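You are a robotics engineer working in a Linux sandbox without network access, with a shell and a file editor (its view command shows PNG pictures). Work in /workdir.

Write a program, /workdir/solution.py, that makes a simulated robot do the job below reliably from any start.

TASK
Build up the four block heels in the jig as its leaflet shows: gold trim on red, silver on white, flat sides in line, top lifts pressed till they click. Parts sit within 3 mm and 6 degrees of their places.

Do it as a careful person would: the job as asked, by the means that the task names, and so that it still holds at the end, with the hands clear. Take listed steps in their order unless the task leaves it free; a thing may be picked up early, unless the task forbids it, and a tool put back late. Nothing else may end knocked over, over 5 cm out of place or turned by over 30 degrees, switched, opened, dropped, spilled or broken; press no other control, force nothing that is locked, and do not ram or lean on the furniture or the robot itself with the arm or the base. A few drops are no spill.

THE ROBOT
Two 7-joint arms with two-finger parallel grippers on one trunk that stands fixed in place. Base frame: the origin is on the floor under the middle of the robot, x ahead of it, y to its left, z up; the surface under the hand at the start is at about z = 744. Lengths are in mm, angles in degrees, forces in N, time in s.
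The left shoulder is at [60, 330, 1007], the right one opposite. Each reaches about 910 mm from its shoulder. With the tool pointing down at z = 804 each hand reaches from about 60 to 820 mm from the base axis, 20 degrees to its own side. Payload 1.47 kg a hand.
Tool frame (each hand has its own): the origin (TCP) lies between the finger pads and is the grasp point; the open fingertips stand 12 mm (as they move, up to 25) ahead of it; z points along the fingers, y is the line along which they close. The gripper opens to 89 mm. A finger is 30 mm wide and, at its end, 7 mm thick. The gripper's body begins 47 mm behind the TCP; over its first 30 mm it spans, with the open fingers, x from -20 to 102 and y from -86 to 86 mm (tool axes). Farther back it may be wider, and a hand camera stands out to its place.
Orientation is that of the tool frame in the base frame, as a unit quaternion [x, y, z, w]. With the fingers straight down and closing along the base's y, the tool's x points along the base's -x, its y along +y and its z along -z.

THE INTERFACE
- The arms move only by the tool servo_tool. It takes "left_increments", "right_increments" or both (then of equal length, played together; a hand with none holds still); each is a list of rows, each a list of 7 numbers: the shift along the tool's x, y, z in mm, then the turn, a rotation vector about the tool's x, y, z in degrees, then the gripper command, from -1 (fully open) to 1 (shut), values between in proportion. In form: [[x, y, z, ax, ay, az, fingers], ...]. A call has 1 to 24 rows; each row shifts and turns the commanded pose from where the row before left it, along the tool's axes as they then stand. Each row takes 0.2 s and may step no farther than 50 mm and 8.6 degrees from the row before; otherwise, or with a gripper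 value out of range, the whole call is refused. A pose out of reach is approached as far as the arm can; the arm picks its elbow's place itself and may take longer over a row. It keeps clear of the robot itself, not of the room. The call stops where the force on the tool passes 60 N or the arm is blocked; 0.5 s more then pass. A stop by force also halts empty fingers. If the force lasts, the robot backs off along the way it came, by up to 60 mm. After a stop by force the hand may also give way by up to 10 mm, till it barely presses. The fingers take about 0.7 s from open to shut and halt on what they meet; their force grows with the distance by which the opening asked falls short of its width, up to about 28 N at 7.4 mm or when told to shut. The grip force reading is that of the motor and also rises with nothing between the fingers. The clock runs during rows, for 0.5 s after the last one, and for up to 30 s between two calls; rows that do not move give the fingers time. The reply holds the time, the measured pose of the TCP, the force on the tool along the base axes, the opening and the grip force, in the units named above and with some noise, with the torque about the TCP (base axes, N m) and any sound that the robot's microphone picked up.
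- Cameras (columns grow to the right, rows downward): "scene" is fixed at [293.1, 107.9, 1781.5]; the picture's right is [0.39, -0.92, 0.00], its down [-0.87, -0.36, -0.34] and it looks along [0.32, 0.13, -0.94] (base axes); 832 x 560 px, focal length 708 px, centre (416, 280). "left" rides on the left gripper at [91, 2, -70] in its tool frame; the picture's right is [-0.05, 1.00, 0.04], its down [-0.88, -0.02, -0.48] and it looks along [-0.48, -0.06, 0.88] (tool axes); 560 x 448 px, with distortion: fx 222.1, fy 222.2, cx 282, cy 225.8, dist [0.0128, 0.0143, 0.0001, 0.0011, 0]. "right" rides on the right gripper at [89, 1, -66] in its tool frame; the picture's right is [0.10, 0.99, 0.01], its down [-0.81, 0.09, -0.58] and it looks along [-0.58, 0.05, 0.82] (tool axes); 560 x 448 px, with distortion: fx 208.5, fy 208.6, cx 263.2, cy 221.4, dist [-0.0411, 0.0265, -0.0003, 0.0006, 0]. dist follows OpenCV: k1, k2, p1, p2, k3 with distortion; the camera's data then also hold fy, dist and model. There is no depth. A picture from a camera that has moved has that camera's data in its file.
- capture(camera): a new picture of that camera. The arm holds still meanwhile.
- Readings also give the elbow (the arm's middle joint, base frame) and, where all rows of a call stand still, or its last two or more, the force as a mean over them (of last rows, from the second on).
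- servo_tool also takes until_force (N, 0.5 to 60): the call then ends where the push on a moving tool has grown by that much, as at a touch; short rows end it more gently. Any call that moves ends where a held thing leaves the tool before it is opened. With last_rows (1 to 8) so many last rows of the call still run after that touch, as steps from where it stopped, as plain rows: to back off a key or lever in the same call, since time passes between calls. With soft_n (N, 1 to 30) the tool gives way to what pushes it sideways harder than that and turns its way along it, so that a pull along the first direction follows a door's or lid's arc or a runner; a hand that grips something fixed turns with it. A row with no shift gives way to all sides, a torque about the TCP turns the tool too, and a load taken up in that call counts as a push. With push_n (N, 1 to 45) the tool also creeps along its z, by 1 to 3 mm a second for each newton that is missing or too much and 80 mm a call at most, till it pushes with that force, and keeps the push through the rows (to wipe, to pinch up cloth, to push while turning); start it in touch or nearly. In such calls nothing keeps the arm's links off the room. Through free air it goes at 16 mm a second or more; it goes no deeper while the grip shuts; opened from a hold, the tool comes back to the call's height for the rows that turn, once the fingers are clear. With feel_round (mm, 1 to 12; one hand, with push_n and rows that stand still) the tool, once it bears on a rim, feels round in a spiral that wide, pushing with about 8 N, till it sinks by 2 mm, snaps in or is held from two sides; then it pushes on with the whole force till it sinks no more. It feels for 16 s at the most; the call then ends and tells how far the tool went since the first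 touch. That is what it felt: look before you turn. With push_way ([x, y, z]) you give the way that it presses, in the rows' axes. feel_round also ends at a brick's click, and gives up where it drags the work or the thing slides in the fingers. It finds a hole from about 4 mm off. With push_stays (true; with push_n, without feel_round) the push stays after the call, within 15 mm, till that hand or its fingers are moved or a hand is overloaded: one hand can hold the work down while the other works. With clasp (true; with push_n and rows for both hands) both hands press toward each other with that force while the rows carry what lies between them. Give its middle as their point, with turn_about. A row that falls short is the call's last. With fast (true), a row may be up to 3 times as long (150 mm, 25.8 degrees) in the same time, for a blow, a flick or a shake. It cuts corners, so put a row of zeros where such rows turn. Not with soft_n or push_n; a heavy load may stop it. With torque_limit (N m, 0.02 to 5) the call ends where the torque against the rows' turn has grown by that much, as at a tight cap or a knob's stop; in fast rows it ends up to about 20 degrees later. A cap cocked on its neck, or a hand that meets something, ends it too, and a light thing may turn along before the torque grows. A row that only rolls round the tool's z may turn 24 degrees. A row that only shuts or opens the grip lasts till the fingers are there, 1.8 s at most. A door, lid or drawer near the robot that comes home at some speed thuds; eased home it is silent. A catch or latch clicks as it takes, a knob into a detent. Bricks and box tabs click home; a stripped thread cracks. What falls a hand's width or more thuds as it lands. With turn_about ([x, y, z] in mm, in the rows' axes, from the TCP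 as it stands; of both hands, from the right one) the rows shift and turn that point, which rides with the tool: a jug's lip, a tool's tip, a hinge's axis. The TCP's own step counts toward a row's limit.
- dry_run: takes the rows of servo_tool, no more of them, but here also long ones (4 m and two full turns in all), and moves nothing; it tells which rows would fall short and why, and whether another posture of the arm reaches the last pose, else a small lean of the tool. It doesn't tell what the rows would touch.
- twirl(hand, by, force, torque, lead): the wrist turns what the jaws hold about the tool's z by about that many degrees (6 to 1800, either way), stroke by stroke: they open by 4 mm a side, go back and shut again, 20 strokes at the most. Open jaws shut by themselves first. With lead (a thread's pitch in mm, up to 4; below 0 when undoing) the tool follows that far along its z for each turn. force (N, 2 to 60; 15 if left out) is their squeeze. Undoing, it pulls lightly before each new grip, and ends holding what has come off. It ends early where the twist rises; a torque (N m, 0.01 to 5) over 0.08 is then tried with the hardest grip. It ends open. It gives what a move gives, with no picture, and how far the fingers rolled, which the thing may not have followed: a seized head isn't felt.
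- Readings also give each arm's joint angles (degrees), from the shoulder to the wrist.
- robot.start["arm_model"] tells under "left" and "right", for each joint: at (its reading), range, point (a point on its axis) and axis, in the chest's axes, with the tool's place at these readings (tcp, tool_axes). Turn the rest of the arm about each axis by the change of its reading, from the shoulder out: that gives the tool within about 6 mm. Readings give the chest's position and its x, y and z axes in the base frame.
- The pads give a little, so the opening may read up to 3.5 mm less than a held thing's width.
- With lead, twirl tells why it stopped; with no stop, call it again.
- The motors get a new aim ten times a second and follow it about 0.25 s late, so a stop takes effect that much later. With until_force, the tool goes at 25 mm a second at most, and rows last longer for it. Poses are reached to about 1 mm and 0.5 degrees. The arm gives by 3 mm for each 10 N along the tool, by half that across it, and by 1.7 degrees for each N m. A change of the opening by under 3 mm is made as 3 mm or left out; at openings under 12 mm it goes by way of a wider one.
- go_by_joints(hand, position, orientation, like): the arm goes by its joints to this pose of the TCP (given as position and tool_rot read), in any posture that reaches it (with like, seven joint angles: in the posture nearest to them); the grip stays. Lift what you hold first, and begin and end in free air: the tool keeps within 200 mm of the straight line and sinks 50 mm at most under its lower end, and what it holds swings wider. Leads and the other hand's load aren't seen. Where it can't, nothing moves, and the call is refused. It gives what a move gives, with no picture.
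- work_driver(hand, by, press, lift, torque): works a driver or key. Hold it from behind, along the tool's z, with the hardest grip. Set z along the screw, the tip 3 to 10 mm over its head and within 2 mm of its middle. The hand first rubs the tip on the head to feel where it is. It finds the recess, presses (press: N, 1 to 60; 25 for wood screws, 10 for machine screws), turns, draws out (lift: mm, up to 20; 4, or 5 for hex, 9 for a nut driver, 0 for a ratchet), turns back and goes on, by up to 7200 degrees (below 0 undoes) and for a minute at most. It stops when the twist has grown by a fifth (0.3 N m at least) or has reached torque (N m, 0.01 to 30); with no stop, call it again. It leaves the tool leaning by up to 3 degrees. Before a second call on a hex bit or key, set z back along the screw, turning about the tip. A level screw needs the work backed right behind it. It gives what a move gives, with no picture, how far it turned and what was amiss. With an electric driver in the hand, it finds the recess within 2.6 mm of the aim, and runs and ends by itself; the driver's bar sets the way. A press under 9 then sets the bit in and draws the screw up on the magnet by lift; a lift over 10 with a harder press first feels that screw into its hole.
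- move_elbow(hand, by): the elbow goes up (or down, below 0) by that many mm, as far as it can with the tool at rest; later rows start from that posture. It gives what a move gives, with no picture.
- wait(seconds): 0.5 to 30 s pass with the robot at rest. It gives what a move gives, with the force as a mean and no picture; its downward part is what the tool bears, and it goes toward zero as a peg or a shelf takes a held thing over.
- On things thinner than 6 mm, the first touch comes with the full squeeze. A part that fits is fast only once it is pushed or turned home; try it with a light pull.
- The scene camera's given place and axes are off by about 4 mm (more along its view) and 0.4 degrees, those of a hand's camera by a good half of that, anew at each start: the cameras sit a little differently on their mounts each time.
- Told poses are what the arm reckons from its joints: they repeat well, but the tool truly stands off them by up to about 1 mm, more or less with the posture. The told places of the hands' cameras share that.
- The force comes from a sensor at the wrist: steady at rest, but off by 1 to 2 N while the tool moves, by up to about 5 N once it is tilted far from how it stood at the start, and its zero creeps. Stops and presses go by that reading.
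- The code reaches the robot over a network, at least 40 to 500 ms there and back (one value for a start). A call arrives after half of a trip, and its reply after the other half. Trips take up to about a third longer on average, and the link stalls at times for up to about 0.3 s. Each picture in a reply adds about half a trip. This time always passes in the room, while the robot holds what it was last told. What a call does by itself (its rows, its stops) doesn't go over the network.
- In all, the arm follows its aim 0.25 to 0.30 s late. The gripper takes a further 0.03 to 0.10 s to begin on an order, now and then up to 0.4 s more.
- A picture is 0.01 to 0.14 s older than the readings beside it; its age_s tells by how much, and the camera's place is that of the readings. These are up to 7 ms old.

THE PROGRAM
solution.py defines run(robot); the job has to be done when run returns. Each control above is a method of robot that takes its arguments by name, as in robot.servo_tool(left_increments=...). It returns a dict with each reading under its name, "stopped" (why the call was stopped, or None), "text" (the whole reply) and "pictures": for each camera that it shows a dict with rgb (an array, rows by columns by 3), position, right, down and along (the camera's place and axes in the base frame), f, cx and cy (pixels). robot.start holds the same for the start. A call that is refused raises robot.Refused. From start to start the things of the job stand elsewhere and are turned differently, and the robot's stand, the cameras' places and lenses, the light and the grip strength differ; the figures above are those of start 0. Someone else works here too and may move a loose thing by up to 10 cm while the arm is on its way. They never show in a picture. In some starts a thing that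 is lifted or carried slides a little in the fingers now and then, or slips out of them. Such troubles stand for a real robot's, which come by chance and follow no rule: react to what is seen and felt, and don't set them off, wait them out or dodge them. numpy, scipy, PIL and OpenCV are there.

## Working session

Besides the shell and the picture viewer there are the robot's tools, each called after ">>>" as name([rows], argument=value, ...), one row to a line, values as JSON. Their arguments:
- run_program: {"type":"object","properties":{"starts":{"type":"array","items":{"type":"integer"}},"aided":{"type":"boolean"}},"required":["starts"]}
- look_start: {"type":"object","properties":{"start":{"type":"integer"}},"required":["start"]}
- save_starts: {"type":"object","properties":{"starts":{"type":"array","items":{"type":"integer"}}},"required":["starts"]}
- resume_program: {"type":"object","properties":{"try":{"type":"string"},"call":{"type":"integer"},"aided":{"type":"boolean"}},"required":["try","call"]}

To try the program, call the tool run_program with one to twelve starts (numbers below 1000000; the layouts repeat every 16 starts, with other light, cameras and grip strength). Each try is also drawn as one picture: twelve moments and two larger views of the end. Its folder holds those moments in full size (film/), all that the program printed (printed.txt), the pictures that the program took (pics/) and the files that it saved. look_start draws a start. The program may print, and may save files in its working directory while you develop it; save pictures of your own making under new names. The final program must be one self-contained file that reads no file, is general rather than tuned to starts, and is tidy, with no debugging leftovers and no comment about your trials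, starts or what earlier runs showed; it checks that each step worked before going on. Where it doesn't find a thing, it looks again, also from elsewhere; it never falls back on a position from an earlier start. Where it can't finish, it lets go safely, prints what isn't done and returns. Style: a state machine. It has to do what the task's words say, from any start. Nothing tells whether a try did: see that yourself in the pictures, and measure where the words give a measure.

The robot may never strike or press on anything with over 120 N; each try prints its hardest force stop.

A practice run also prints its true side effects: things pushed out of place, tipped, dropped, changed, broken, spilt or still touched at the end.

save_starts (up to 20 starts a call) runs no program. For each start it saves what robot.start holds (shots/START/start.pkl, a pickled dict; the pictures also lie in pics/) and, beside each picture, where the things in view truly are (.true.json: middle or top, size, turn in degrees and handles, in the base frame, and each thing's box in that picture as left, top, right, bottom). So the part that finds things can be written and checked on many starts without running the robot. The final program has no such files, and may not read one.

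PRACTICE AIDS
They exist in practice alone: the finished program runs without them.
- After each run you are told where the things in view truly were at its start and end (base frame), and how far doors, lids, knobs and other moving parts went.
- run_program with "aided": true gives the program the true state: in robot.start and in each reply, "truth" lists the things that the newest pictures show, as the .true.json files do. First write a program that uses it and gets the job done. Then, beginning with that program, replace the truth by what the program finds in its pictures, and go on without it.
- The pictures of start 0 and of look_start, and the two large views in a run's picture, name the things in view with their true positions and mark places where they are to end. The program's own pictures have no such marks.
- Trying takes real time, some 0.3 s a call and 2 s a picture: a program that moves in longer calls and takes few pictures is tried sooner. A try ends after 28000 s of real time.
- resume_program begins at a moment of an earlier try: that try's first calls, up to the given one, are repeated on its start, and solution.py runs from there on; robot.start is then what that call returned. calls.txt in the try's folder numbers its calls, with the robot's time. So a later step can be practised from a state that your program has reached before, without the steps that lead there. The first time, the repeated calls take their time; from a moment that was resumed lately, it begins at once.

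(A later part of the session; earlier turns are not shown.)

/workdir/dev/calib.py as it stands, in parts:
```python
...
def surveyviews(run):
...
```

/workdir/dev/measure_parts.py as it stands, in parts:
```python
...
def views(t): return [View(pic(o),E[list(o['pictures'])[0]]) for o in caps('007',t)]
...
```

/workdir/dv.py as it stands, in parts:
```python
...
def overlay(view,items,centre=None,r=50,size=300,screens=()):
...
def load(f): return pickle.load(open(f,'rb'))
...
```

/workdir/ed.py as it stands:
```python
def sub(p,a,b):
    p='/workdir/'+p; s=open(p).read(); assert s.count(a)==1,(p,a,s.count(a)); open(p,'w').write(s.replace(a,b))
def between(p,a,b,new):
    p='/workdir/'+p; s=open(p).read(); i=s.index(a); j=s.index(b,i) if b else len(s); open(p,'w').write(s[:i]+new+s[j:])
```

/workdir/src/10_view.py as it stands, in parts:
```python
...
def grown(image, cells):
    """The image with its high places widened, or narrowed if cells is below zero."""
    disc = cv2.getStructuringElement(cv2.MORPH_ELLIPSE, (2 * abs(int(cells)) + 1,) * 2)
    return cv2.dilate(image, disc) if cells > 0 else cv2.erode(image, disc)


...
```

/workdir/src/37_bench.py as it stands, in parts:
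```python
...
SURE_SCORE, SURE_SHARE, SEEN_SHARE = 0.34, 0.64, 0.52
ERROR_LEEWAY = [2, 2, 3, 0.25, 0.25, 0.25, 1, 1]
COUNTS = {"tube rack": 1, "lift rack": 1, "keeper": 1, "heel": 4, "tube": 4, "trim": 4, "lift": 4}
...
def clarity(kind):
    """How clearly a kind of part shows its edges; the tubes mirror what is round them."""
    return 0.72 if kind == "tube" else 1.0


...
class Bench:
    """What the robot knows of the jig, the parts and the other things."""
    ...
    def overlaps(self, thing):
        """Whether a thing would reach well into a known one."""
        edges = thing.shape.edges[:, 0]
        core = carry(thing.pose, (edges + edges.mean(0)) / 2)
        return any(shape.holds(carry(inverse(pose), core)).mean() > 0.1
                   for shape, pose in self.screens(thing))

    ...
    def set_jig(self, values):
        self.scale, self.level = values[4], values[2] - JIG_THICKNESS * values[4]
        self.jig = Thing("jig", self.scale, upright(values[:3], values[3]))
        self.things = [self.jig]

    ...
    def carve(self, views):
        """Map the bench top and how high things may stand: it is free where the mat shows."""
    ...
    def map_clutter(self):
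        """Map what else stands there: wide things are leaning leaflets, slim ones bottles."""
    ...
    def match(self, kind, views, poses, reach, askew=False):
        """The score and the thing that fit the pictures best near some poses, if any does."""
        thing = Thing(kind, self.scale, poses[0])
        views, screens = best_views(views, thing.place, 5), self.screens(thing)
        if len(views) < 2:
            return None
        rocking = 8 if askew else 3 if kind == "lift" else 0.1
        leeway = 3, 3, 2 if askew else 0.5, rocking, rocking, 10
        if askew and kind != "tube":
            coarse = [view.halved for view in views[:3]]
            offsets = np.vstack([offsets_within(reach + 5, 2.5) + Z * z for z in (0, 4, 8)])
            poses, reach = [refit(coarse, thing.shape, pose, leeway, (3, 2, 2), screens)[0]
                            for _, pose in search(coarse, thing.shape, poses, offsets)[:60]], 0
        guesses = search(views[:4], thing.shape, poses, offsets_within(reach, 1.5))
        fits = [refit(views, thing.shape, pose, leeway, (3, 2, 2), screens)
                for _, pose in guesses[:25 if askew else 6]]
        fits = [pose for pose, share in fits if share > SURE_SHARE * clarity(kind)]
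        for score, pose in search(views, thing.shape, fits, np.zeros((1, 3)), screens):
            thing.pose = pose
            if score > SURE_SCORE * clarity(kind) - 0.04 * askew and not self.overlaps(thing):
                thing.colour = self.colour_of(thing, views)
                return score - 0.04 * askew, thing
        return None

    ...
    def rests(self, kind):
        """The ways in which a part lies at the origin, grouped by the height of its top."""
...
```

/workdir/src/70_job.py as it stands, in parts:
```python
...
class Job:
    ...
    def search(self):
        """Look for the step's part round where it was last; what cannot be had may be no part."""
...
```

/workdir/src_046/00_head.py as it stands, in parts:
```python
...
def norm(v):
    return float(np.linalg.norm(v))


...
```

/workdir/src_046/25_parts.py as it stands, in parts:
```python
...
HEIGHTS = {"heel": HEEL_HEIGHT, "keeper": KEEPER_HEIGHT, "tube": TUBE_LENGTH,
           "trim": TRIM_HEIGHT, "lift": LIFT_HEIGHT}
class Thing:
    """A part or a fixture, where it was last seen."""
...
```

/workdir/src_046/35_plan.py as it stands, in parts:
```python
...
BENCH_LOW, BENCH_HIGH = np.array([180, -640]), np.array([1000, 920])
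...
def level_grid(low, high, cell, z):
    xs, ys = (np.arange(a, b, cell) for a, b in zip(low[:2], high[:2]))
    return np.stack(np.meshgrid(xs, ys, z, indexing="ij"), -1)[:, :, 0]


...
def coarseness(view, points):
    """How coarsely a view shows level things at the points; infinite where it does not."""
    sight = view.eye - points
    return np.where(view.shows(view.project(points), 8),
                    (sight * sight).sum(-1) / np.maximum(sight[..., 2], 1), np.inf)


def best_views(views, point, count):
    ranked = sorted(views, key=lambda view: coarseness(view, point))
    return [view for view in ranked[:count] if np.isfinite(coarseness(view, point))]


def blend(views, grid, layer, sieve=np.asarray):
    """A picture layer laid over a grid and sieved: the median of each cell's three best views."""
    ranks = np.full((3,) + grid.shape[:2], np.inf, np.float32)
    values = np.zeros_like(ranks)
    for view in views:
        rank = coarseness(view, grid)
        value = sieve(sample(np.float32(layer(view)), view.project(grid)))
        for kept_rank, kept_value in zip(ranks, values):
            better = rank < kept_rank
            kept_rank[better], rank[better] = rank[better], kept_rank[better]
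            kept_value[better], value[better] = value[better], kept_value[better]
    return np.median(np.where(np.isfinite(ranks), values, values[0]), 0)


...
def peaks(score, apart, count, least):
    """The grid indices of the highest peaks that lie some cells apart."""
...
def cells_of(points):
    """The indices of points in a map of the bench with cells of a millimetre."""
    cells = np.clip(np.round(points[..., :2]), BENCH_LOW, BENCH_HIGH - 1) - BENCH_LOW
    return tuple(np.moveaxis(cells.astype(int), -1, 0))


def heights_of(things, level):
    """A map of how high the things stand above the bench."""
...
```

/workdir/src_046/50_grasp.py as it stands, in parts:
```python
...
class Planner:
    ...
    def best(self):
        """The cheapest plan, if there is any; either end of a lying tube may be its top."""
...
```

```bash
cd /workdir; cat > t.py <<'E'
from ed import *
between('src/35_plan.py','def best_views','def blend','''def best_views(views, point, count):
    """The views that show a point best, but none that is much coarser than the second best."""
    ranks = np.array([coarseness(view, point) for view in views])
    order = np.argsort(ranks)[:count]
    return [views[k] for k in order if ranks[k] < 1.8 * ranks[order[:2]].max()]


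''')
b='src/37_bench.py'
sub(b,'''        for score, pose in search(views, thing.shape, fits, np.zeros((1, 3)), screens):
            thing.pose = pose
            if score > SURE_SCORE * clarity(kind) - 0.04 * askew and not self.overlaps(thing):''','''        far_out = max(0, norm(thing.place - self.jig.place) - KIT_SPREAD)
        needed = (SURE_SCORE + min(far_out / 2000, 0.08)) * clarity(kind) - 0.04 * askew
        for score, pose in search(views, thing.shape, fits, np.zeros((1, 3)), screens):
            thing.pose = pose
            if score > needed and not self.overlaps(thing):''')
sub(b,'ERROR_LEEWAY = [','KIT_SPREAD = 450\nERROR_LEEWAY = [')
E
python3 t.py
cat > t2.py <<'E'
from dev.calib import *
ims=[]
for run,kind in (('033_start56','trim'),('035_start107','trim'),('046_start141','trim'),('035_start62','lift'),('038_start110','lift'),('038_start113','lift')):
    s=int(run.split('start')[1]); got=[p[:3,3] for k,p,c in load(f'dev/find_/{run}.pkl')['things'] if k==kind]
    ref=next(T for T in ([(p) for k,p,c in load(f)['things'] if k==kind] for f in sorted(glob.glob('dev/find_/*')) if int(f[:-4].split('start')[1])%16==s%16) if len(T)==4)
    pose=max(ref,key=lambda p:min(norm((p[:3,3]-g)[:2]) for g in got))
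    r=load(f'dev/cal_/{run}.pkl')['new']; vs,E=surveyviews(run); E[0][:],E[1][:]=r['E']; b=Bench(); b.set_jig(r['J']); b.carve(vs)
    b.things+=[Thing(k,b.scale,p,c) for k,p,c in load(f'dev/find_/{run}.pkl')['things'] if k!=kind and k!='lift']; b.map_clutter()
    p=pose[:3,3]; taken = grown(heights_of([t for t in b.things if t.kind in HEIGHTS], b.level), 5) | grown(b.clutter, -30)
    out=[]
    for h,_ in b.rests(kind):
        grid = level_grid(BENCH_LOW, BENCH_HIGH, 2, b.level + h * b.scale); d=np.linalg.norm((grid-p)[...,:2],axis=2)
        marks=blend(vs, grid, lambda view: view.blackness, blots) if kind=='lift' else blend(vs, grid, lambda view: view.shade, holes)
        pk=peaks(marks * (b.top * (taken == 0))[cells_of(grid)], 12, 60, 0.1)
        out.append((round(float(marks[d<5].max()),2),[(i,round(float(d[a]),1),round(float(marks[a]),2)) for i,a in enumerate(pk) if d[a]<30]))
    print(run,p,taken[cells_of(p)],out)
    row=[overlay(v,[],p,30,190) for v in best_views(vs,p,3)]; ims.append(np.vstack(row+[row[0]*0]*(3-len(row))))
cv2.imwrite('v/a.png',np.hstack(ims)[...,::-1])
E
python3 t2.py
```

```text
033_start56 [ 724.44 -184.01  731.87] 0 [(0.18, [(32, 0.4, 0.18)])]
035_start107 [484.15 607.81 745.68] 0 [(0.17, [(25, 0.2, 0.17)])]
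046_start141 [ 609.96 -136.73  740.61] 0 [(-0.04, [(29, 22.1, 0.16), (43, 24.1, 0.11)])]
035_start62 [743.81 101.6  764.15] 0 [(0.67, [(15, 8.6, 0.7)]), (0.67, [(29, 8.6, 0.69)]), (0.61, [(7, 4.9, 0.61)])]
038_start110 [743.81 101.6  764.15] 0 [(0.66, [(12, 4.8, 0.66)]), (0.69, [(26, 5.2, 0.71)]), (0.62, [(4, 4.5, 0.62)])]
038_start113 [584.93 443.31 756.05] 0 [(0.93, [(3, 13.4, 0.96), (58, 11.1, 0.2)]), (0.63, [(2, 13.4, 0.96)]), (0.9, [(3, 8.8, 0.95), (4, 15.6, 0.88)])]
```

View /workdir/v/a.png

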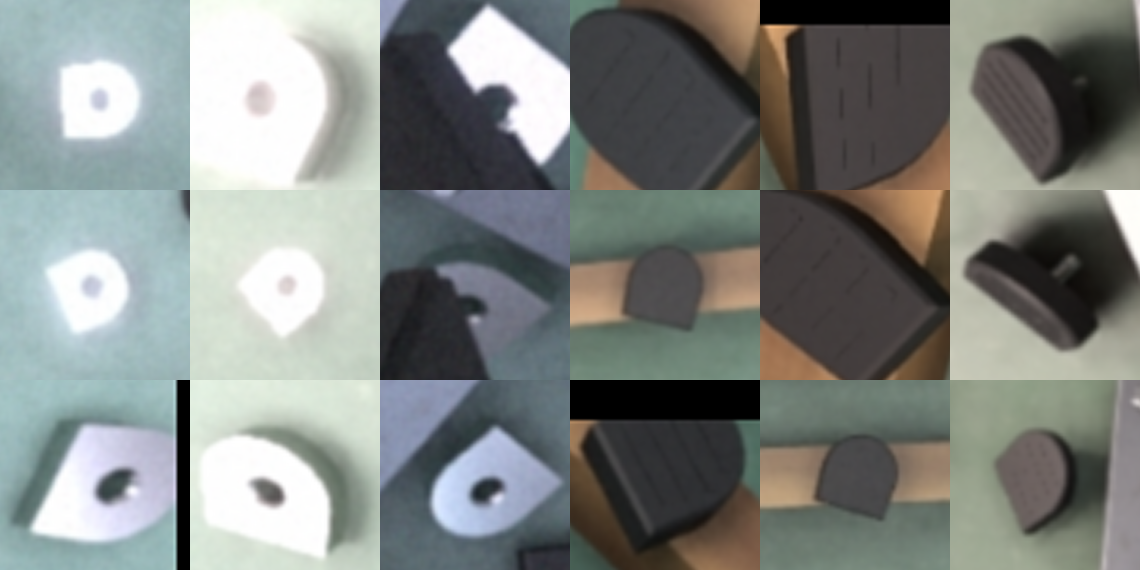

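```bash
cd /workdir; python3 -c "
from ed import *
sub('src/37_bench.py','12, 24, 0.2):','12, 36, 0.12):')"; ./build.sh; cat dev/memtest.py | head -20
```

```text
import dv,sys,tracemalloc,resource
from dev.plantest2 import *
dv.note=lambda *a:None
run=sys.argv[1]; t0=time.time()
if len(sys.argv)>2: tracemalloc.start()
def m(t):
    global t0
E={'left':np.zeros(6),'right':np.zeros(6)}; b=Bench(); m('start')
vs=[mkview(load(f),E) for f in capfiles(run,'heel1-survey')]; m('views')
b.find_jig(vs); m('jig'); b.calibrate(vs,list(E.values())); m('cal'); b.carve(vs); m('carve')
vs+=[mkview(load(f),E) for f in capfiles(run,'heel1-measure_jig')]; b.calibrate(vs,list(E.values())); m('cal2'); b.read_labels(vs); b.carve(vs); m('carve2')
for k in COUNTS: b.find(k,vs); m(k)
b.oddities(vs); m('odd'); print({k:v.nbytes>>10 for k,v in vars(vs[0]).items() if hasattr(v,'nbytes') and v.nbytes>9999}); vs=None
print(len(b.things),[(t.kind[:2],*t.place.round(1).tolist()[:2],round(yaw_of(t.pose)),t.colour) for t in b.things if t.kind!='tube'])
A=arms(run)
for k in('heel','keeper','tube','trim','lift'): Planner(b,A,b.all_of(k)[0],seat(b,k,0)).best(); m('plan '+k)
```

>>> run_program(starts=[141,143,121,131,117,110], aided=true)

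```text
start 141: the program ran to its end; ended at 1001 s after 579 calls; force stops 0; side effects: none; picture: runs/050_start141/film.png
truly, at the start (base frame, mm): keeper bar middle [743.0, 102.0, 747.0], turned -88.0 degrees; red block heel middle [529.0, -27.0, 764.0], turned -157.0 degrees; steel heel tube middle [820.0, 250.0, 764.0], turned 161.0 degrees; gold trim plate middle [674.0, 298.0, 744.0], turned -113.0 degrees; red block heel middle [524.0, -149.0, 764.0], turned 150.0 degrees; steel heel tube middle [824.0, 216.0, 764.0], turned -71.0 degrees; gold trim plate middle [745.0, 392.0, 744.0], turned -5.0 degrees; white block heel middle [536.0, 194.0, 764.0], turned -11.0 degrees; steel heel tube middle [828.0, 182.0, 764.0], turned -19.0 degrees; silver trim plate middle [536.0, -324.0, 744.0], turned 110.0 degrees; white block heel middle [424.0, 261.0, 764.0], turned 22.0 degrees; steel heel tube middle [833.0, 148.0, 764.0], turned -138.0 degrees; silver trim plate middle [610.0, -137.0, 744.0], turned 78.0 degrees; top lift middle [783.0, -241.0, 749.0], turned 17.0 degrees; top lift middle [587.0, -192.0, 749.0], turned 123.0 degrees; top lift middle [487.0, 78.0, 749.0], turned -137.0 degrees
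truly, at the end (base frame, mm): keeper bar middle [595.0, 84.0, 760.0], turned -95.0 degrees; red block heel middle [642.0, 195.0, 777.0], turned -95.0 degrees; gold trim plate middle [635.0, 119.0, 805.0], turned -95.0 degrees; red block heel middle [635.0, 118.0, 777.0], turned -95.0 degrees; gold trim plate middle [643.0, 195.0, 805.0], turned -95.0 degrees; white block heel middle [620.0, -33.0, 777.0], turned -95.0 degrees; silver trim plate middle [621.0, -33.0, 805.0], turned -95.0 degrees; white block heel middle [627.0, 43.0, 777.0], turned -94.0 degrees; silver trim plate middle [628.0, 43.0, 805.0], turned -95.0 degrees; top lift middle [621.0, -33.0, 808.0], turned -95.0 degrees; top lift middle [627.0, 43.0, 808.0], turned -95.0 degrees; top lift middle [642.0, 195.0, 808.0], turned -97.0 degrees; top lift middle [635.0, 118.0, 808.0], turned -95.0 degrees
lift 4: the part is not where it was
All four heels are built up.

start 143: the program ran to its end; ended at 1489 s after 624 calls; force stops 0; side effects: none; picture: runs/050_start143/film.png
truly, at the start (base frame, mm): keeper bar middle [785.0, -78.0, 747.0], turned -82.0 degrees; red block heel middle [602.0, 244.0, 762.0], turned -66.0 degrees; steel heel tube middle [791.0, 260.0, 763.0], turned 145.0 degrees; gold trim plate middle [780.0, 391.0, 744.0], turned 169.0 degrees; red block heel middle [568.0, -82.0, 762.0], turned 141.0 degrees; steel heel tube middle [775.0, 233.0, 763.0], turned -119.0 degrees; gold trim plate middle [572.0, 114.0, 744.0], turned 129.0 degrees; white block heel middle [664.0, -289.0, 762.0], turned 12.0 degrees; steel heel tube middle [759.0, 207.0, 763.0], turned -121.0 degrees; silver trim plate middle [404.0, -219.0, 744.0], turned -43.0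 degrees; white block heel middle [432.0, 104.0, 762.0], turned -131.0 degrees; steel heel tube middle [742.0, 180.0, 763.0], turned 15.0 degrees; silver trim plate middle [644.0, -402.0, 744.0], turned 152.0 degrees; top lift middle [695.0, -232.0, 749.0], turned -17.0 degrees; top lift middle [479.0, -182.0, 749.0], turned -89.0 degrees; top lift middle [765.0, -292.0, 749.0], turned -66.0 degrees
truly, at the end (base frame, mm): keeper bar middle [643.0, -2.0, 759.0], turned -87.0 degrees; red block heel middle [670.0, 105.0, 774.0], turned -87.0 degrees; gold trim plate middle [670.0, 106.0, 800.0], turned -87.0 degrees; red block heel middle [674.0, 35.0, 774.0], turned -87.0 degrees; gold trim plate middle [675.0, 35.0, 800.0], turned -87.0 degrees; white block heel middle [680.0, -105.0, 774.0], turned -87.0 degrees; silver trim plate middle [677.0, -35.0, 800.0], turned -87.0 degrees; white block heel middle [676.0, -35.0, 774.0], turned -88.0 degrees; silver trim plate middle [595.0, -300.0, 744.0], turned -146.0 degrees; top lift middle [697.0, -230.0, 749.0], turned -16.0 degrees; top lift middle [479.0, -182.0, 749.0], turned -89.0 degrees; top lift middle [765.0, -292.0, 749.0], turned -66.0 degrees; top lift middle [894.0, -183.0, 749.0], turned -19.0 degrees
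trim 4: the right arm was stopped on its way: stopped (right hand): the held thing left the tool; the commanded pose is now the measured one
trim 4: no hand can get at the part
trim 4: no hand can get at the part
trim 4: no hand can get at the part
trim 4: the part is not in sight
trim 4: no hand can get at the part
trim 4: no hand can get at the part
trim 4: no hand can get at the part
trim 4: the part is not in sight
trim 4: no hand can get at the part
Not done: trim 4, lift 1, lift 2, lift 3, lift 4

start 121: the program ran to its end; ended at 1072 s after 630 calls; force stops 0; side effects: none; picture: runs/050_start121/film.png
truly, at the start (base frame, mm): keeper bar middle [649.0, 28.0, 752.0], turned -86.0 degrees; red block heel middle [499.0, 219.0, 768.0], turned 6.0 degrees; steel heel tube middle [744.0, 181.0, 768.0], turned -84.0 degrees; gold trim plate middle [475.0, 63.0, 750.0], turned 137.0 degrees; red block heel middle [557.0, 246.0, 768.0], turned 171.0 degrees; steel heel tube middle [749.0, 151.0, 768.0], turned -105.0 degrees; gold trim plate middle [606.0, -209.0, 750.0], turned 164.0 degrees; white block heel middle [399.0, -65.0, 768.0], turned 20.0 degrees; steel heel tube middle [755.0, 121.0, 768.0], turned 140.0 degrees; silver trim plate middle [661.0, 307.0, 750.0], turned -160.0 degrees; white block heel middle [437.0, 9.0, 768.0], turned -132.0 degrees; steel heel tube middle [761.0, 90.0, 768.0], turned -180.0 degrees; silver trim plate middle [519.0, -333.0, 750.0], turned -23.0 degrees; top lift middle [583.0, 188.0, 754.0], turned -174.0 degrees; top lift middle [753.0, -315.0, 754.0], turned -76.0 degrees; top lift middle [466.0, -217.0, 754.0], turned 42.0 degrees
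truly, at the end (base frame, mm): keeper bar middle [538.0, -1.0, 764.0], turned -89.0 degrees; red block heel middle [570.0, 35.0, 779.0], turned -89.0 degrees; gold trim plate middle [571.0, 104.0, 805.0], turned -89.0 degrees; red block heel middle [570.0, 104.0, 779.0], turned -89.0 degrees; gold trim plate middle [571.0, 35.0, 805.0], turned -90.0 degrees; white block heel middle [572.0, -104.0, 779.0], turned -90.0 degrees; silver trim plate middle [572.0, -35.0, 805.0], turned -88.0 degrees; white block heel middle [572.0, -35.0, 779.0], turned -89.0 degrees; silver trim plate middle [573.0, -104.0, 805.0], turned -91.0 degrees; top lift middle [570.0, 104.0, 807.0], turned -91.0 degrees; top lift middle [573.0, -104.0, 807.0], turned -89.0 degrees; top lift middle [570.0, 35.0, 807.0], turned -91.0 degrees; top lift middle [572.0, -35.0, 807.0], turned -89.0 degrees
All four heels are built up.

start 131: the program ran to its end; ended at 1282 s after 688 calls; force stops 0; side effects: none; picture: runs/050_start131/film.png
truly, at the start (base frame, mm): keeper bar middle [702.0, 8.0, 750.0], turned -76.0 degrees; red block heel middle [550.0, -211.0, 767.0], turned -24.0 degrees; steel heel tube middle [677.0, 330.0, 767.0], turned 57.0 degrees; gold trim plate middle [689.0, 405.0, 748.0], turned -68.0 degrees; red block heel middle [597.0, 424.0, 767.0], turned 107.0 degrees; steel heel tube middle [683.0, 297.0, 767.0], turned -44.0 degrees; gold trim plate middle [436.0, 420.0, 748.0], turned -145.0 degrees; white block heel middle [513.0, 288.0, 767.0], turned 127.0 degrees; steel heel tube middle [689.0, 265.0, 767.0], turned 118.0 degrees; silver trim plate middle [438.0, -131.0, 748.0], turned -82.0 degrees; white block heel middle [591.0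, -328.0, 767.0], turned -13.0 degrees; steel heel tube middle [695.0, 232.0, 767.0], turned 3.0 degrees; silver trim plate middle [645.0, -159.0, 748.0], turned 54.0 degrees; top lift middle [452.0, -4.0, 752.0], turned 67.0 degrees; top lift middle [681.0, -311.0, 752.0], turned 136.0 degrees; top lift middle [508.0, 177.0, 752.0], turned 121.0 degrees
truly, at the end (base frame, mm): keeper bar middle [568.0, 79.0, 763.0], turned -86.0 degrees; red block heel middle [600.0, 119.0, 779.0], turned -86.0 degrees; gold trim plate middle [600.0, 120.0, 807.0], turned -86.0 degrees; red block heel middle [595.0, 193.0, 779.0], turned -86.0 degrees; gold trim plate middle [595.0, 194.0, 807.0], turned -86.0 degrees; white block heel middle [604.0, 44.0, 779.0], turned -86.0 degrees; silver trim plate middle [605.0, 43.0, 807.0], turned -85.0 degrees; white block heel middle [610.0, -30.0, 779.0], turned -86.0 degrees; silver trim plate middle [610.0, -30.0, 807.0], turned -86.0 degrees; top lift middle [600.0, 119.0, 809.0], turned -87.0 degrees; top lift middle [611.0, -30.0, 809.0], turned -88.0 degrees; top lift middle [595.0, 193.0, 809.0], turned -86.0 degrees; top lift middle [605.0, 44.0, 809.0], turned -88.0 degrees; spare glue bottle middle [297.0, 554.0, 829.0], turned 93.0 degrees
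lift 4: the right arm was stopped on its way: stopped (right hand): the held thing left the tool; the commanded pose is now the measured one
All four heels are built up.

start 117: the program ran to its end; ended at 1176 s after 614 calls; force stops 0; side effects: none; picture: runs/050_start117/film.png
truly, at the start (base frame, mm): keeper bar middle [707.0, -72.0, 743.0], turned -98.0 degrees; red block heel middle [514.0, -232.0, 759.0], turned -106.0 degrees; steel heel tube middle [704.0, 249.0, 759.0], turned 160.0 degrees; gold trim plate middle [756.0, -306.0, 741.0], turned -172.0 degrees; red block heel middle [434.0, 73.0, 759.0], turned 72.0 degrees; steel heel tube middle [722.0, 224.0, 759.0], turned -146.0 degrees; gold trim plate middle [768.0, 342.0, 741.0], turned -42.0 degrees; white block heel middle [521.0, 266.0, 759.0], turned -57.0 degrees; steel heel tube middle [739.0, 199.0, 759.0], turned 168.0 degrees; silver trim plate middle [535.0, 360.0, 741.0], turned -121.0 degrees; white block heel middle [423.0, -139.0, 759.0], turned -172.0 degrees; steel heel tube middle [757.0, 174.0, 759.0], turned -108.0 degrees; silver trim plate middle [539.0, -348.0, 741.0], turned 64.0 degrees; top lift middle [668.0, 294.0, 745.0], turned 106.0 degrees; top lift middle [497.0, -55.0, 745.0], turned 29.0 degrees; top lift middle [660.0, -277.0, 745.0], turned 149.0 degrees
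truly, at the end (base frame, mm): keeper bar middle [593.0, 19.0, 755.0], turned -92.0 degrees; red block heel middle [625.0, 53.0, 770.0], turned -90.0 degrees; gold trim plate middle [626.0, 52.0, 796.0], turned -92.0 degrees; red block heel middle [628.0, 122.0, 770.0], turned -91.0 degrees; steel heel tube middle [626.0, 53.0, 782.0], turned -141.0 degrees; gold trim plate middle [628.0, 122.0, 796.0], turned -88.0 degrees; white block heel middle [623.0, -16.0, 770.0], turned -92.0 degrees; steel heel tube middle [624.0, -16.0, 782.0], turned 174.0 degrees; silver trim plate middle [624.0, -16.0, 796.0], turned -92.0 degrees; white block heel middle [621.0, -85.0, 770.0], turned -93.0 degrees; silver trim plate middle [621.0, -85.0, 796.0], turned -91.0 degrees; top lift middle [628.0, 122.0, 798.0], turned -91.0 degrees; top lift middle [626.0, 53.0, 798.0], turned -90.0 degrees; top lift middle [622.0, -85.0, 798.0], turned -93.0 degrees; top lift middle [624.0, -16.0, 798.0], turned -95.0 degrees; spare glue bottle middle [339.0, 483.0, 823.0], turned -36.0 degrees
All four heels are built up.

start 110: the program ran to its end; ended at 991 s after 571 calls; force stops 0; side effects: none; picture: runs/050_start110/film.png
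truly, at the start (base frame, mm): keeper bar middle [662.0, 236.0, 754.0], turned -97.0 degrees; red block heel middle [473.0, 518.0, 770.0], turned 113.0 degrees; steel heel tube middle [747.0, 325.0, 770.0], turned 104.0 degrees; gold trim plate middle [794.0, 516.0, 752.0], turned 101.0 degrees; red block heel middle [394.0, 359.0, 770.0], turned 32.0 degrees; steel heel tube middle [747.0, 294.0, 770.0], turned 22.0 degrees; gold trim plate middle [557.0, -133.0, 752.0], turned 122.0 degrees; white block heel middle [568.0, -58.0, 770.0], turned -25.0 degrees; steel heel tube middle [748.0, 263.0, 770.0], turned -46.0 degrees; silver trim plate middle [639.0, 479.0, 752.0], turned -109.0 degrees; white block heel middle [345.0, 173.0, 770.0], turned 122.0 degrees; steel heel tube middle [748.0, 232.0, 770.0], turned -11.0 degrees; silver trim plate middle [661.0, -223.0, 752.0], turned -112.0 degrees; top lift middle [753.0, 415.0, 756.0], turned -4.0 degrees; top lift middle [744.0, 102.0, 763.0], turned -119.0 degrees; top lift middle [624.0, -20.0, 756.0], turned -8.0 degrees
truly, at the end (base frame, mm): keeper bar middle [533.0, 179.0, 766.0], turned -92.0 degrees; red block heel middle [569.0, 283.0, 781.0], turned -92.0 degrees; gold trim plate middle [569.0, 283.0, 807.0], turned -92.0 degrees; red block heel middle [566.0, 213.0, 781.0], turned -92.0 degrees; gold trim plate middle [566.0, 213.0, 807.0], turned -92.0 degrees; white block heel middle [562.0, 72.0, 781.0], turned -92.0 degrees; silver trim plate middle [564.0, 143.0, 807.0], turned -91.0 degrees; white block heel middle [564.0, 143.0, 781.0], turned -92.0 degrees; silver trim plate middle [563.0, 72.0, 807.0], turned -92.0 degrees; top lift middle [570.0, 283.0, 810.0], turned -91.0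 degrees; top lift middle [566.0, 213.0, 810.0], turned -93.0 degrees; top lift middle [565.0, 143.0, 810.0], turned -91.0 degrees; top lift middle [563.0, 72.0, 810.0], turned -93.0 degrees; spare glue bottle middle [365.0, 629.0, 834.0], turned -124.0 degrees; clamp nut middle [447.0, 662.0, 757.0], turned -99.0 degrees
All four heels are built up.
```

```bash
cd /workdir && ls && ls src && wc -l src/*
```

```text
__pycache__
build.sh
dev
dv.py
ed.py
ld.py
lg.sh
mont.py
ov.py
pics
r.py
rel.py
runs
shots
sm.py
solution.py
src
src_019
src_023
src_026
src_032
src_034
src_038
src_039
src_046
start0
t.py
t2.py
t3.py
up.py
v
00_head.py
10_view.py
15_hand.py
20_shape.py
25_parts.py
30_fit.py
35_plan.py
37_bench.py
40_arm.py
50_grasp.py
60_move.py
70_job.py
   100 src/00_head.py
   167 src/10_view.py
    50 src/15_hand.py
   109 src/20_shape.py
   100 src/25_parts.py
   118 src/30_fit.py
   120 src/35_plan.py
   406 src/37_bench.py
   225 src/40_arm.py
   259 src/50_grasp.py
    95 src/60_move.py
   508 src/70_job.py
  2257 total
```

```bash
cd /workdir && ls runs/050_start143 | head -50 && tail -60 runs/050_start143/printed.txt | cut -c1-220
```

```text
calls.txt
cap0006_left_heel1-survey.pkl
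cap0008_left_heel1-survey.pkl
cap0010_left_heel1-survey.pkl
cap0012_left_heel1-survey.pkl
cap0014_left_heel1-survey.pkl
cap0016_left_heel1-survey.pkl
cap0020_right_heel1-survey.pkl
cap0022_right_heel1-survey.pkl
cap0024_right_heel1-survey.pkl
cap0026_right_heel1-survey.pkl
cap0028_right_heel1-measure_jig.pkl
cap0030_right_heel1-measure_jig.pkl
cap0032_right_heel1-measure_jig.pkl
cap0034_right_heel1-measure_jig.pkl
cap0041_left_heel1-measure_jig.pkl
cap0043_left_heel1-measure_jig.pkl
cap0045_left_heel1-measure_jig.pkl
cap0047_left_heel1-measure_jig.pkl
cap0054_left_heel1-approach.pkl
cap0056_left_heel1-approach.pkl
cap0061_left_heel1-grip.pkl
cap0065_left_heel1-carry_over.pkl
cap0073_left_heel1-check.pkl
cap0076_left_heel2-approach.pkl
cap0078_left_heel2-approach.pkl
cap0083_left_heel2-grip.pkl
cap0087_left_heel2-carry_over.pkl
cap0095_left_heel2-check.pkl
cap0103_right_heel3-approach.pkl
cap0105_right_heel3-approach.pkl
cap0110_right_heel3-grip.pkl
cap0114_right_heel3-carry_over.pkl
cap0122_right_heel3-check.pkl
cap0125_right_heel4-approach.pkl
cap0127_right_heel4-approach.pkl
cap0132_right_heel4-grip.pkl
cap0136_right_heel4-carry_over.pkl
cap0144_right_heel4-check.pkl
cap0146_right_keeper-approach.pkl
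cap0149_right_keeper-approach.pkl
cap0151_right_keeper-approach.pkl
cap0156_right_keeper-grip.pkl
cap0167_right_keeper-search.pkl
cap0169_right_keeper-search.pkl
cap0171_right_keeper-search.pkl
cap0178_left_keeper-approach.pkl
cap0181_left_keeper-approach.pkl
cap0183_left_keeper-approach.pkl
cap0188_left_keeper-grip.pkl
trim 4: the right arm was stopped on its way: stopped (right hand): the held thing left the tool; the commanded pose is now the measured one
trim 4: no hand can get at the part
trim 4: no hand can get at the part
trim 4: no hand can get at the part
trim 4: the part is not in sight
trim 4: no hand can get at the part
trim 4: no hand can get at the part
trim 4: no hand can get at the part
trim 4: the part is not in sight
trim 4: no hand can get at the part
Not done: trim 4, lift 1, lift 2, lift 3, lift 4
```

```bash
cd /workdir && cp -r src src_050 && cat src/00_head.py src/10_view.py src/15_hand.py
```

```text
"""Build up four block heels in their jig, as its leaflet shows.

The order is: heels into the nests, keeper bar onto its pins, tubes into the
heels, trim plates over the tubes, top lifts pressed in till they click.
Lengths are in mm, angles in degrees, forces in N.  A pose is a 4 x 4 matrix.
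"""
import contextlib
import copy
import dataclasses
import functools
import itertools
import math
import re

import cv2
import numpy as np
from scipy import ndimage
from scipy.spatial import ConvexHull
from scipy.spatial.transform import Rotation

X, Y, Z = np.eye(3)


class Trouble(Exception):
    """A step did not work out."""


# ------------------------------------------------------------------ poses

def unit(v):
    v = np.asarray(v, float)
    return v / np.maximum(np.linalg.norm(v, axis=-1, keepdims=True), 1e-9)


def norm(v):
    return float(np.linalg.norm(v))


def shift(x=0.0, y=0.0, z=0.0):
    pose = np.eye(4)
    pose[:3, 3] = x, y, z
    return pose


def turn(vector):
    """The pose that turns by a rotation vector."""
    pose = np.eye(4)
    pose[:3, :3] = cv2.Rodrigues(np.radians(np.asarray(vector, float)))[0]
    return pose


def turn_of(pose):
    return Rotation.from_matrix(pose[:3, :3]).as_rotvec(degrees=True)


def inverse(pose):
    result = np.eye(4)
    result[:3, :3] = pose[:3, :3].T
    result[:3, 3] = -pose[:3, 3] @ pose[:3, :3]
    return result


def carry(pose, points):
    return np.asarray(points) @ pose[:3, :3].T + pose[:3, 3]


def place_of(pose):
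    return pose[:3, 3]


def moved_to(pose, point):
    result = pose.copy()
    result[:3, 3] = point
    return result


def upright(point, yaw):
    return shift(*point) @ turn(Z * yaw)


def bearing(v):
    return math.degrees(math.atan2(v[1], v[0]))


def yaw_of(pose):
    return bearing(pose[:3, 0])


def angle_between(a, b):
    return math.degrees(math.acos(np.clip(unit(a) @ unit(b), -1, 1)))


def tilt_of(pose):
    return angle_between(pose[:3, 2], Z)


def wrap(angle):
    return (angle + 180) % 360 - 180


# --------------------------------------------------------------- pictures

DIRECTIONS = 8


def sample(image, pixels):
    """The image's values at an array of (column, row) places."""
    flat = np.asarray(pixels, np.float32).reshape(-1, 2)
    padded = np.zeros((-(-max(len(flat), 1) // 512) * 512, 2), np.float32)
    padded[:len(flat)] = flat
    values = cv2.remap(image, padded.reshape(-1, 512, 2), None, cv2.INTER_LINEAR,
                       borderMode=cv2.BORDER_REPLICATE)
    values = values.reshape((len(padded),) + image.shape[2:])[:len(flat)]
    return values.reshape(np.shape(pixels)[:-1] + image.shape[2:])


def grown(image, cells):
    """The image with its high places widened, or narrowed if cells is below zero."""
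    disc = cv2.getStructuringElement(cv2.MORPH_ELLIPSE, (2 * abs(int(cells)) + 1,) * 2)
    return cv2.dilate(image, disc) if cells > 0 else cv2.erode(image, disc)


def tint_of(rgb):
    """A colour without its brightness: the logarithms of green to red and of green to blue."""
    level = np.log(np.asarray(rgb, np.float32) + 4)
    return level[..., 1:2] - level[..., ::2]


class View:
    """A picture with its camera, corrected by the errors of its arm.

    The errors are the camera's shift and turn on its mount, and the hand's shift over the bench.
    """

    def __init__(self, picture, errors):
        self.rgb = cv2.GaussianBlur(np.ascontiguousarray(picture["rgb"], np.float32), (0, 0), 0.6)
        self.told = shift(*picture["position"])
        axes = np.column_stack([picture[name] for name in ("right", "down", "along")])
        self.told[:3, :3] = Rotation.from_matrix(axes).as_matrix()
        self.errors = errors
        self.focal = np.array([picture["f"], picture.get("fy", picture["f"])])
        self.middle = np.array([picture["cx"], picture["cy"]])
        self.distortion = picture.get("dist", np.zeros(5))
        r2, (k1, k2) = np.arange(0, 5, 0.05), self.distortion[:2]
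        self.lens_limit = r2[1 + 3 * k1 * r2 + 5 * k2 * r2 * r2 > 0.3].max()
        self.size = np.array(self.rgb.shape[1::-1])
        self.unhidden = np.ones(self.rgb.shape[:2], np.uint8)
        self.neutral = np.zeros(2, np.float32)
        self.tool = None

    @property
    def pose(self):
        mount = shift(*self.errors[:3]) @ turn(self.errors[3:6])
        return shift(*self.errors[6:]) @ self.told @ mount

    @property
    def eye(self):
        return place_of(self.pose)

    def distort(self, flat):
        k1, k2, p1, p2, k3 = self.distortion
        x, y = flat[..., 0], flat[..., 1]
        r2 = np.minimum(x * x + y * y, self.lens_limit)
        radial = 1 + r2 * (k1 + r2 * (k2 + r2 * k3))
        return np.stack([x * radial + 2 * p1 * x * y + p2 * (r2 + 2 * x * x),
                         y * radial + 2 * p2 * x * y + p1 * (r2 + 2 * y * y)], -1)

    def project(self, points):
        local = carry(inverse(self.pose), points)
        flat = np.clip(local[..., :2] / np.maximum(local[..., 2:], 1e-3), -9, 9)
        return self.distort(flat) * self.focal + self.middle

    def shows(self, pixels, border=2):
        inside = np.all((pixels > border) & (pixels < self.size - 1 - border), -1)
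        return inside & (sample(self.unhidden, pixels) > 0)

    def cover(self, clouds, grow):
        """The mask of what convex point clouds cover in the picture."""
        mask = np.zeros(self.unhidden.shape, np.uint8)
        for cloud in clouds:
            ahead = cloud[carry(inverse(self.pose), cloud)[:, 2] > 15]
            if len(ahead) > 2:
                hull = cv2.convexHull(np.round(16 * self.project(ahead)).astype(np.int32))
                cv2.fillConvexPoly(mask, hull, 1, shift=4)
        return grown(mask, grow) > 0

    def mask_hand(self, tool, gap):
        """Leave out what the hand hides, and take its grey fingers as the neutral colour."""
        fingers, body = ([carry(tool, box_points([box], 12)) for box in boxes]
                         for boxes in (finger_boxes(gap), body_boxes(gap)))
        self.tool = tool
        self.unhidden[self.cover(fingers, 1) | self.cover(body, 6)] = 0
        self.neutral = tint_of(self.rgb[self.cover(fingers, -6)].mean(0)) - FINGER_TINT

    def halved(self):
        """The same view at half the size, where edges are broad and speckles are gone."""
        view = copy.copy(self)
        vars(view).pop("edge_maps", None)
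        view.rgb, view.unhidden = cv2.pyrDown(self.rgb), self.unhidden[::2, ::2].copy()
        view.focal, view.middle, view.size = self.focal / 2, self.middle / 2, (self.size + 1) // 2
        return view

    @property
    def light(self):
        return cv2.transform(self.rgb, np.full((1, 3), 1 / 3))

    def edge_maps(self):
        """A map for each of some directions within a quarter turn.

        It is above 128 where the picture changes more along that direction than across it.
        """
        pixels, noise, maps = np.float32(np.indices(self.size).T), 4 + 0.1 * self.light, []
        for x, y, _ in circle(0.8, 0, corners=4 * DIRECTIONS)[:DIRECTIONS]:
            along, across = (
                np.linalg.norm(sample(self.rgb, pixels + step) - sample(self.rgb, pixels - step),
                               axis=-1) for step in np.float32([(x, y), (-y, x)]))
            maps.append(np.uint8(128.5 + 127 * (along - across) / (along + across + noise)))
        return np.array(maps)

    @property
    def tint(self):
        return tint_of(cv2.GaussianBlur(self.rgb, (0, 0), 0.67)) - self.neutral

    @property
    def blueness(self):
        """Blue is above zero here; red, gold and wood are below it."""
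        return -np.diff(self.tint)[..., 0]

    @property
    def greenness(self):
        return self.tint.sum(2) * (np.abs(self.blueness - 0.05) < 0.24)

    @property
    def wood(self):
        return (self.blueness < -0.19) & (np.abs(self.tint[..., 0] + 0.34) < 0.26)

    def mat_colour(self):
        """How green and how bright the bench mat is in this picture."""
        green, light = self.greenness[::4, ::4], self.light[::4, ::4]
        lit = (self.unhidden[::4, ::4] > 0) & (light > 45) & (light < 215)
        chosen = lit & (green >= np.percentile(green[lit], 70))
        return np.median(green[chosen]), np.median(light[chosen])

    @property
    def shade(self):
        """The logarithm of the brightness against the mat's."""
        return np.log((self.light + 8) / self.mat_colour[1])

    @property
    def blackness(self):
        """High where it is darker and less green than the mat."""
        green = np.clip(self.greenness / self.mat_colour[0], 0, 1)
        return -np.maximum(self.shade, -0.8) - 0.7 * green

    def mat(self):
        """1 where the picture surely shows the bare mat."""
        (mat_green, mat_light), light = self.mat_colour, self.light
        green = ((self.greenness > max(0.5 * mat_green, 0.09)) & (light > 0.35 * mat_light)
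                 & (self.rgb.max(2) < 245) & (self.unhidden > 0))
        weight = green.astype(np.float32) + 1e-3
        usual = cv2.blur(light * weight, (91, 91)) / cv2.blur(weight, (91, 91))
        patches = ndimage.label(green & (light > 0.45 * usual) & (light < 1.25 * usual))[0]
        return np.uint8((patches > 0) & (np.bincount(patches.ravel())[patches] > 500))


# --------------------------------------------------------- the hand's bulk

FULL_GAP = 88.8
FINGER_HALF_WIDTH = 15.0
FINGER_TINT = np.float32([0.0, 0.06])


def tip_reach(gap):
    """How far the fingertips stand ahead of the TCP at an opening."""
    return float(np.interp(gap, (0, 17, 33.6, 44.4, 55.7, 66.5, 78, FULL_GAP),
                           (25.0, 25.2, 24.7, 23.7, 22.1, 19.8, 16.6, 12.2)))


def finger_boxes(gap):
    """The (x, y, z) ranges that the fingers fill, in the tool's frame."""
    tip, pad = tip_reach(gap), gap / 2
    one = [((-15.5, 15.5), (pad, pad + 7), (tip - 15, tip)),
           ((-16, 16), (pad, pad + 9.5), (tip - 42, tip - 15))]
    return one + [(x, (-y[1], -y[0]), z) for x, y, z in one]


def body_boxes(gap):
    tip, pad = tip_reach(gap), gap / 2
    one = [((-18, 18), (pad + 1, pad + 22), (tip - 58, tip - 40)),
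           ((-18, 18), (pad + 5, min(pad + 50, 87)), (-88, tip - 56))]
    return one + [(x, (-y[1], -y[0]), z) for x, y, z in one] + [
        ((-22, 22), (-54, 54), (-77, -47)), ((-58, 34), (-58, 58), (-130, -77)),
        ((-44, 44), (-66, 66), (-165, -130))]


def box_points(boxes, spacing):
    """Points spread over the surfaces of boxes."""
    clouds = []
    for box in boxes:
        lines = [np.linspace(low, high, 2 + int((high - low) / spacing)) for low, high in box]
        cloud = np.stack(np.meshgrid(*lines), -1).reshape(-1, 3)
        clouds.append(cloud[np.any(np.isclose(cloud[:, :, None], box), (1, 2))])
    return np.vstack(clouds)


@functools.lru_cache(None)
def hand_points(gap, camera):
    """Points all over the hand, with its camera and the camera's stalk."""
    x, y, z = camera
    outrigger = [((x - 22, x + 24), (y - 22, y + 22), (z - 34, z + 14)),
                 ((30, x + 20), (-16, 16), (-165, z - 20)), ((-46, 46), (-46, 46), (-240, -165))]
    return np.vstack([box_points(finger_boxes(gap), 6), box_points(body_boxes(gap)[:4], 15),
                      box_points(body_boxes(gap)[4:] + outrigger, 25)])
```

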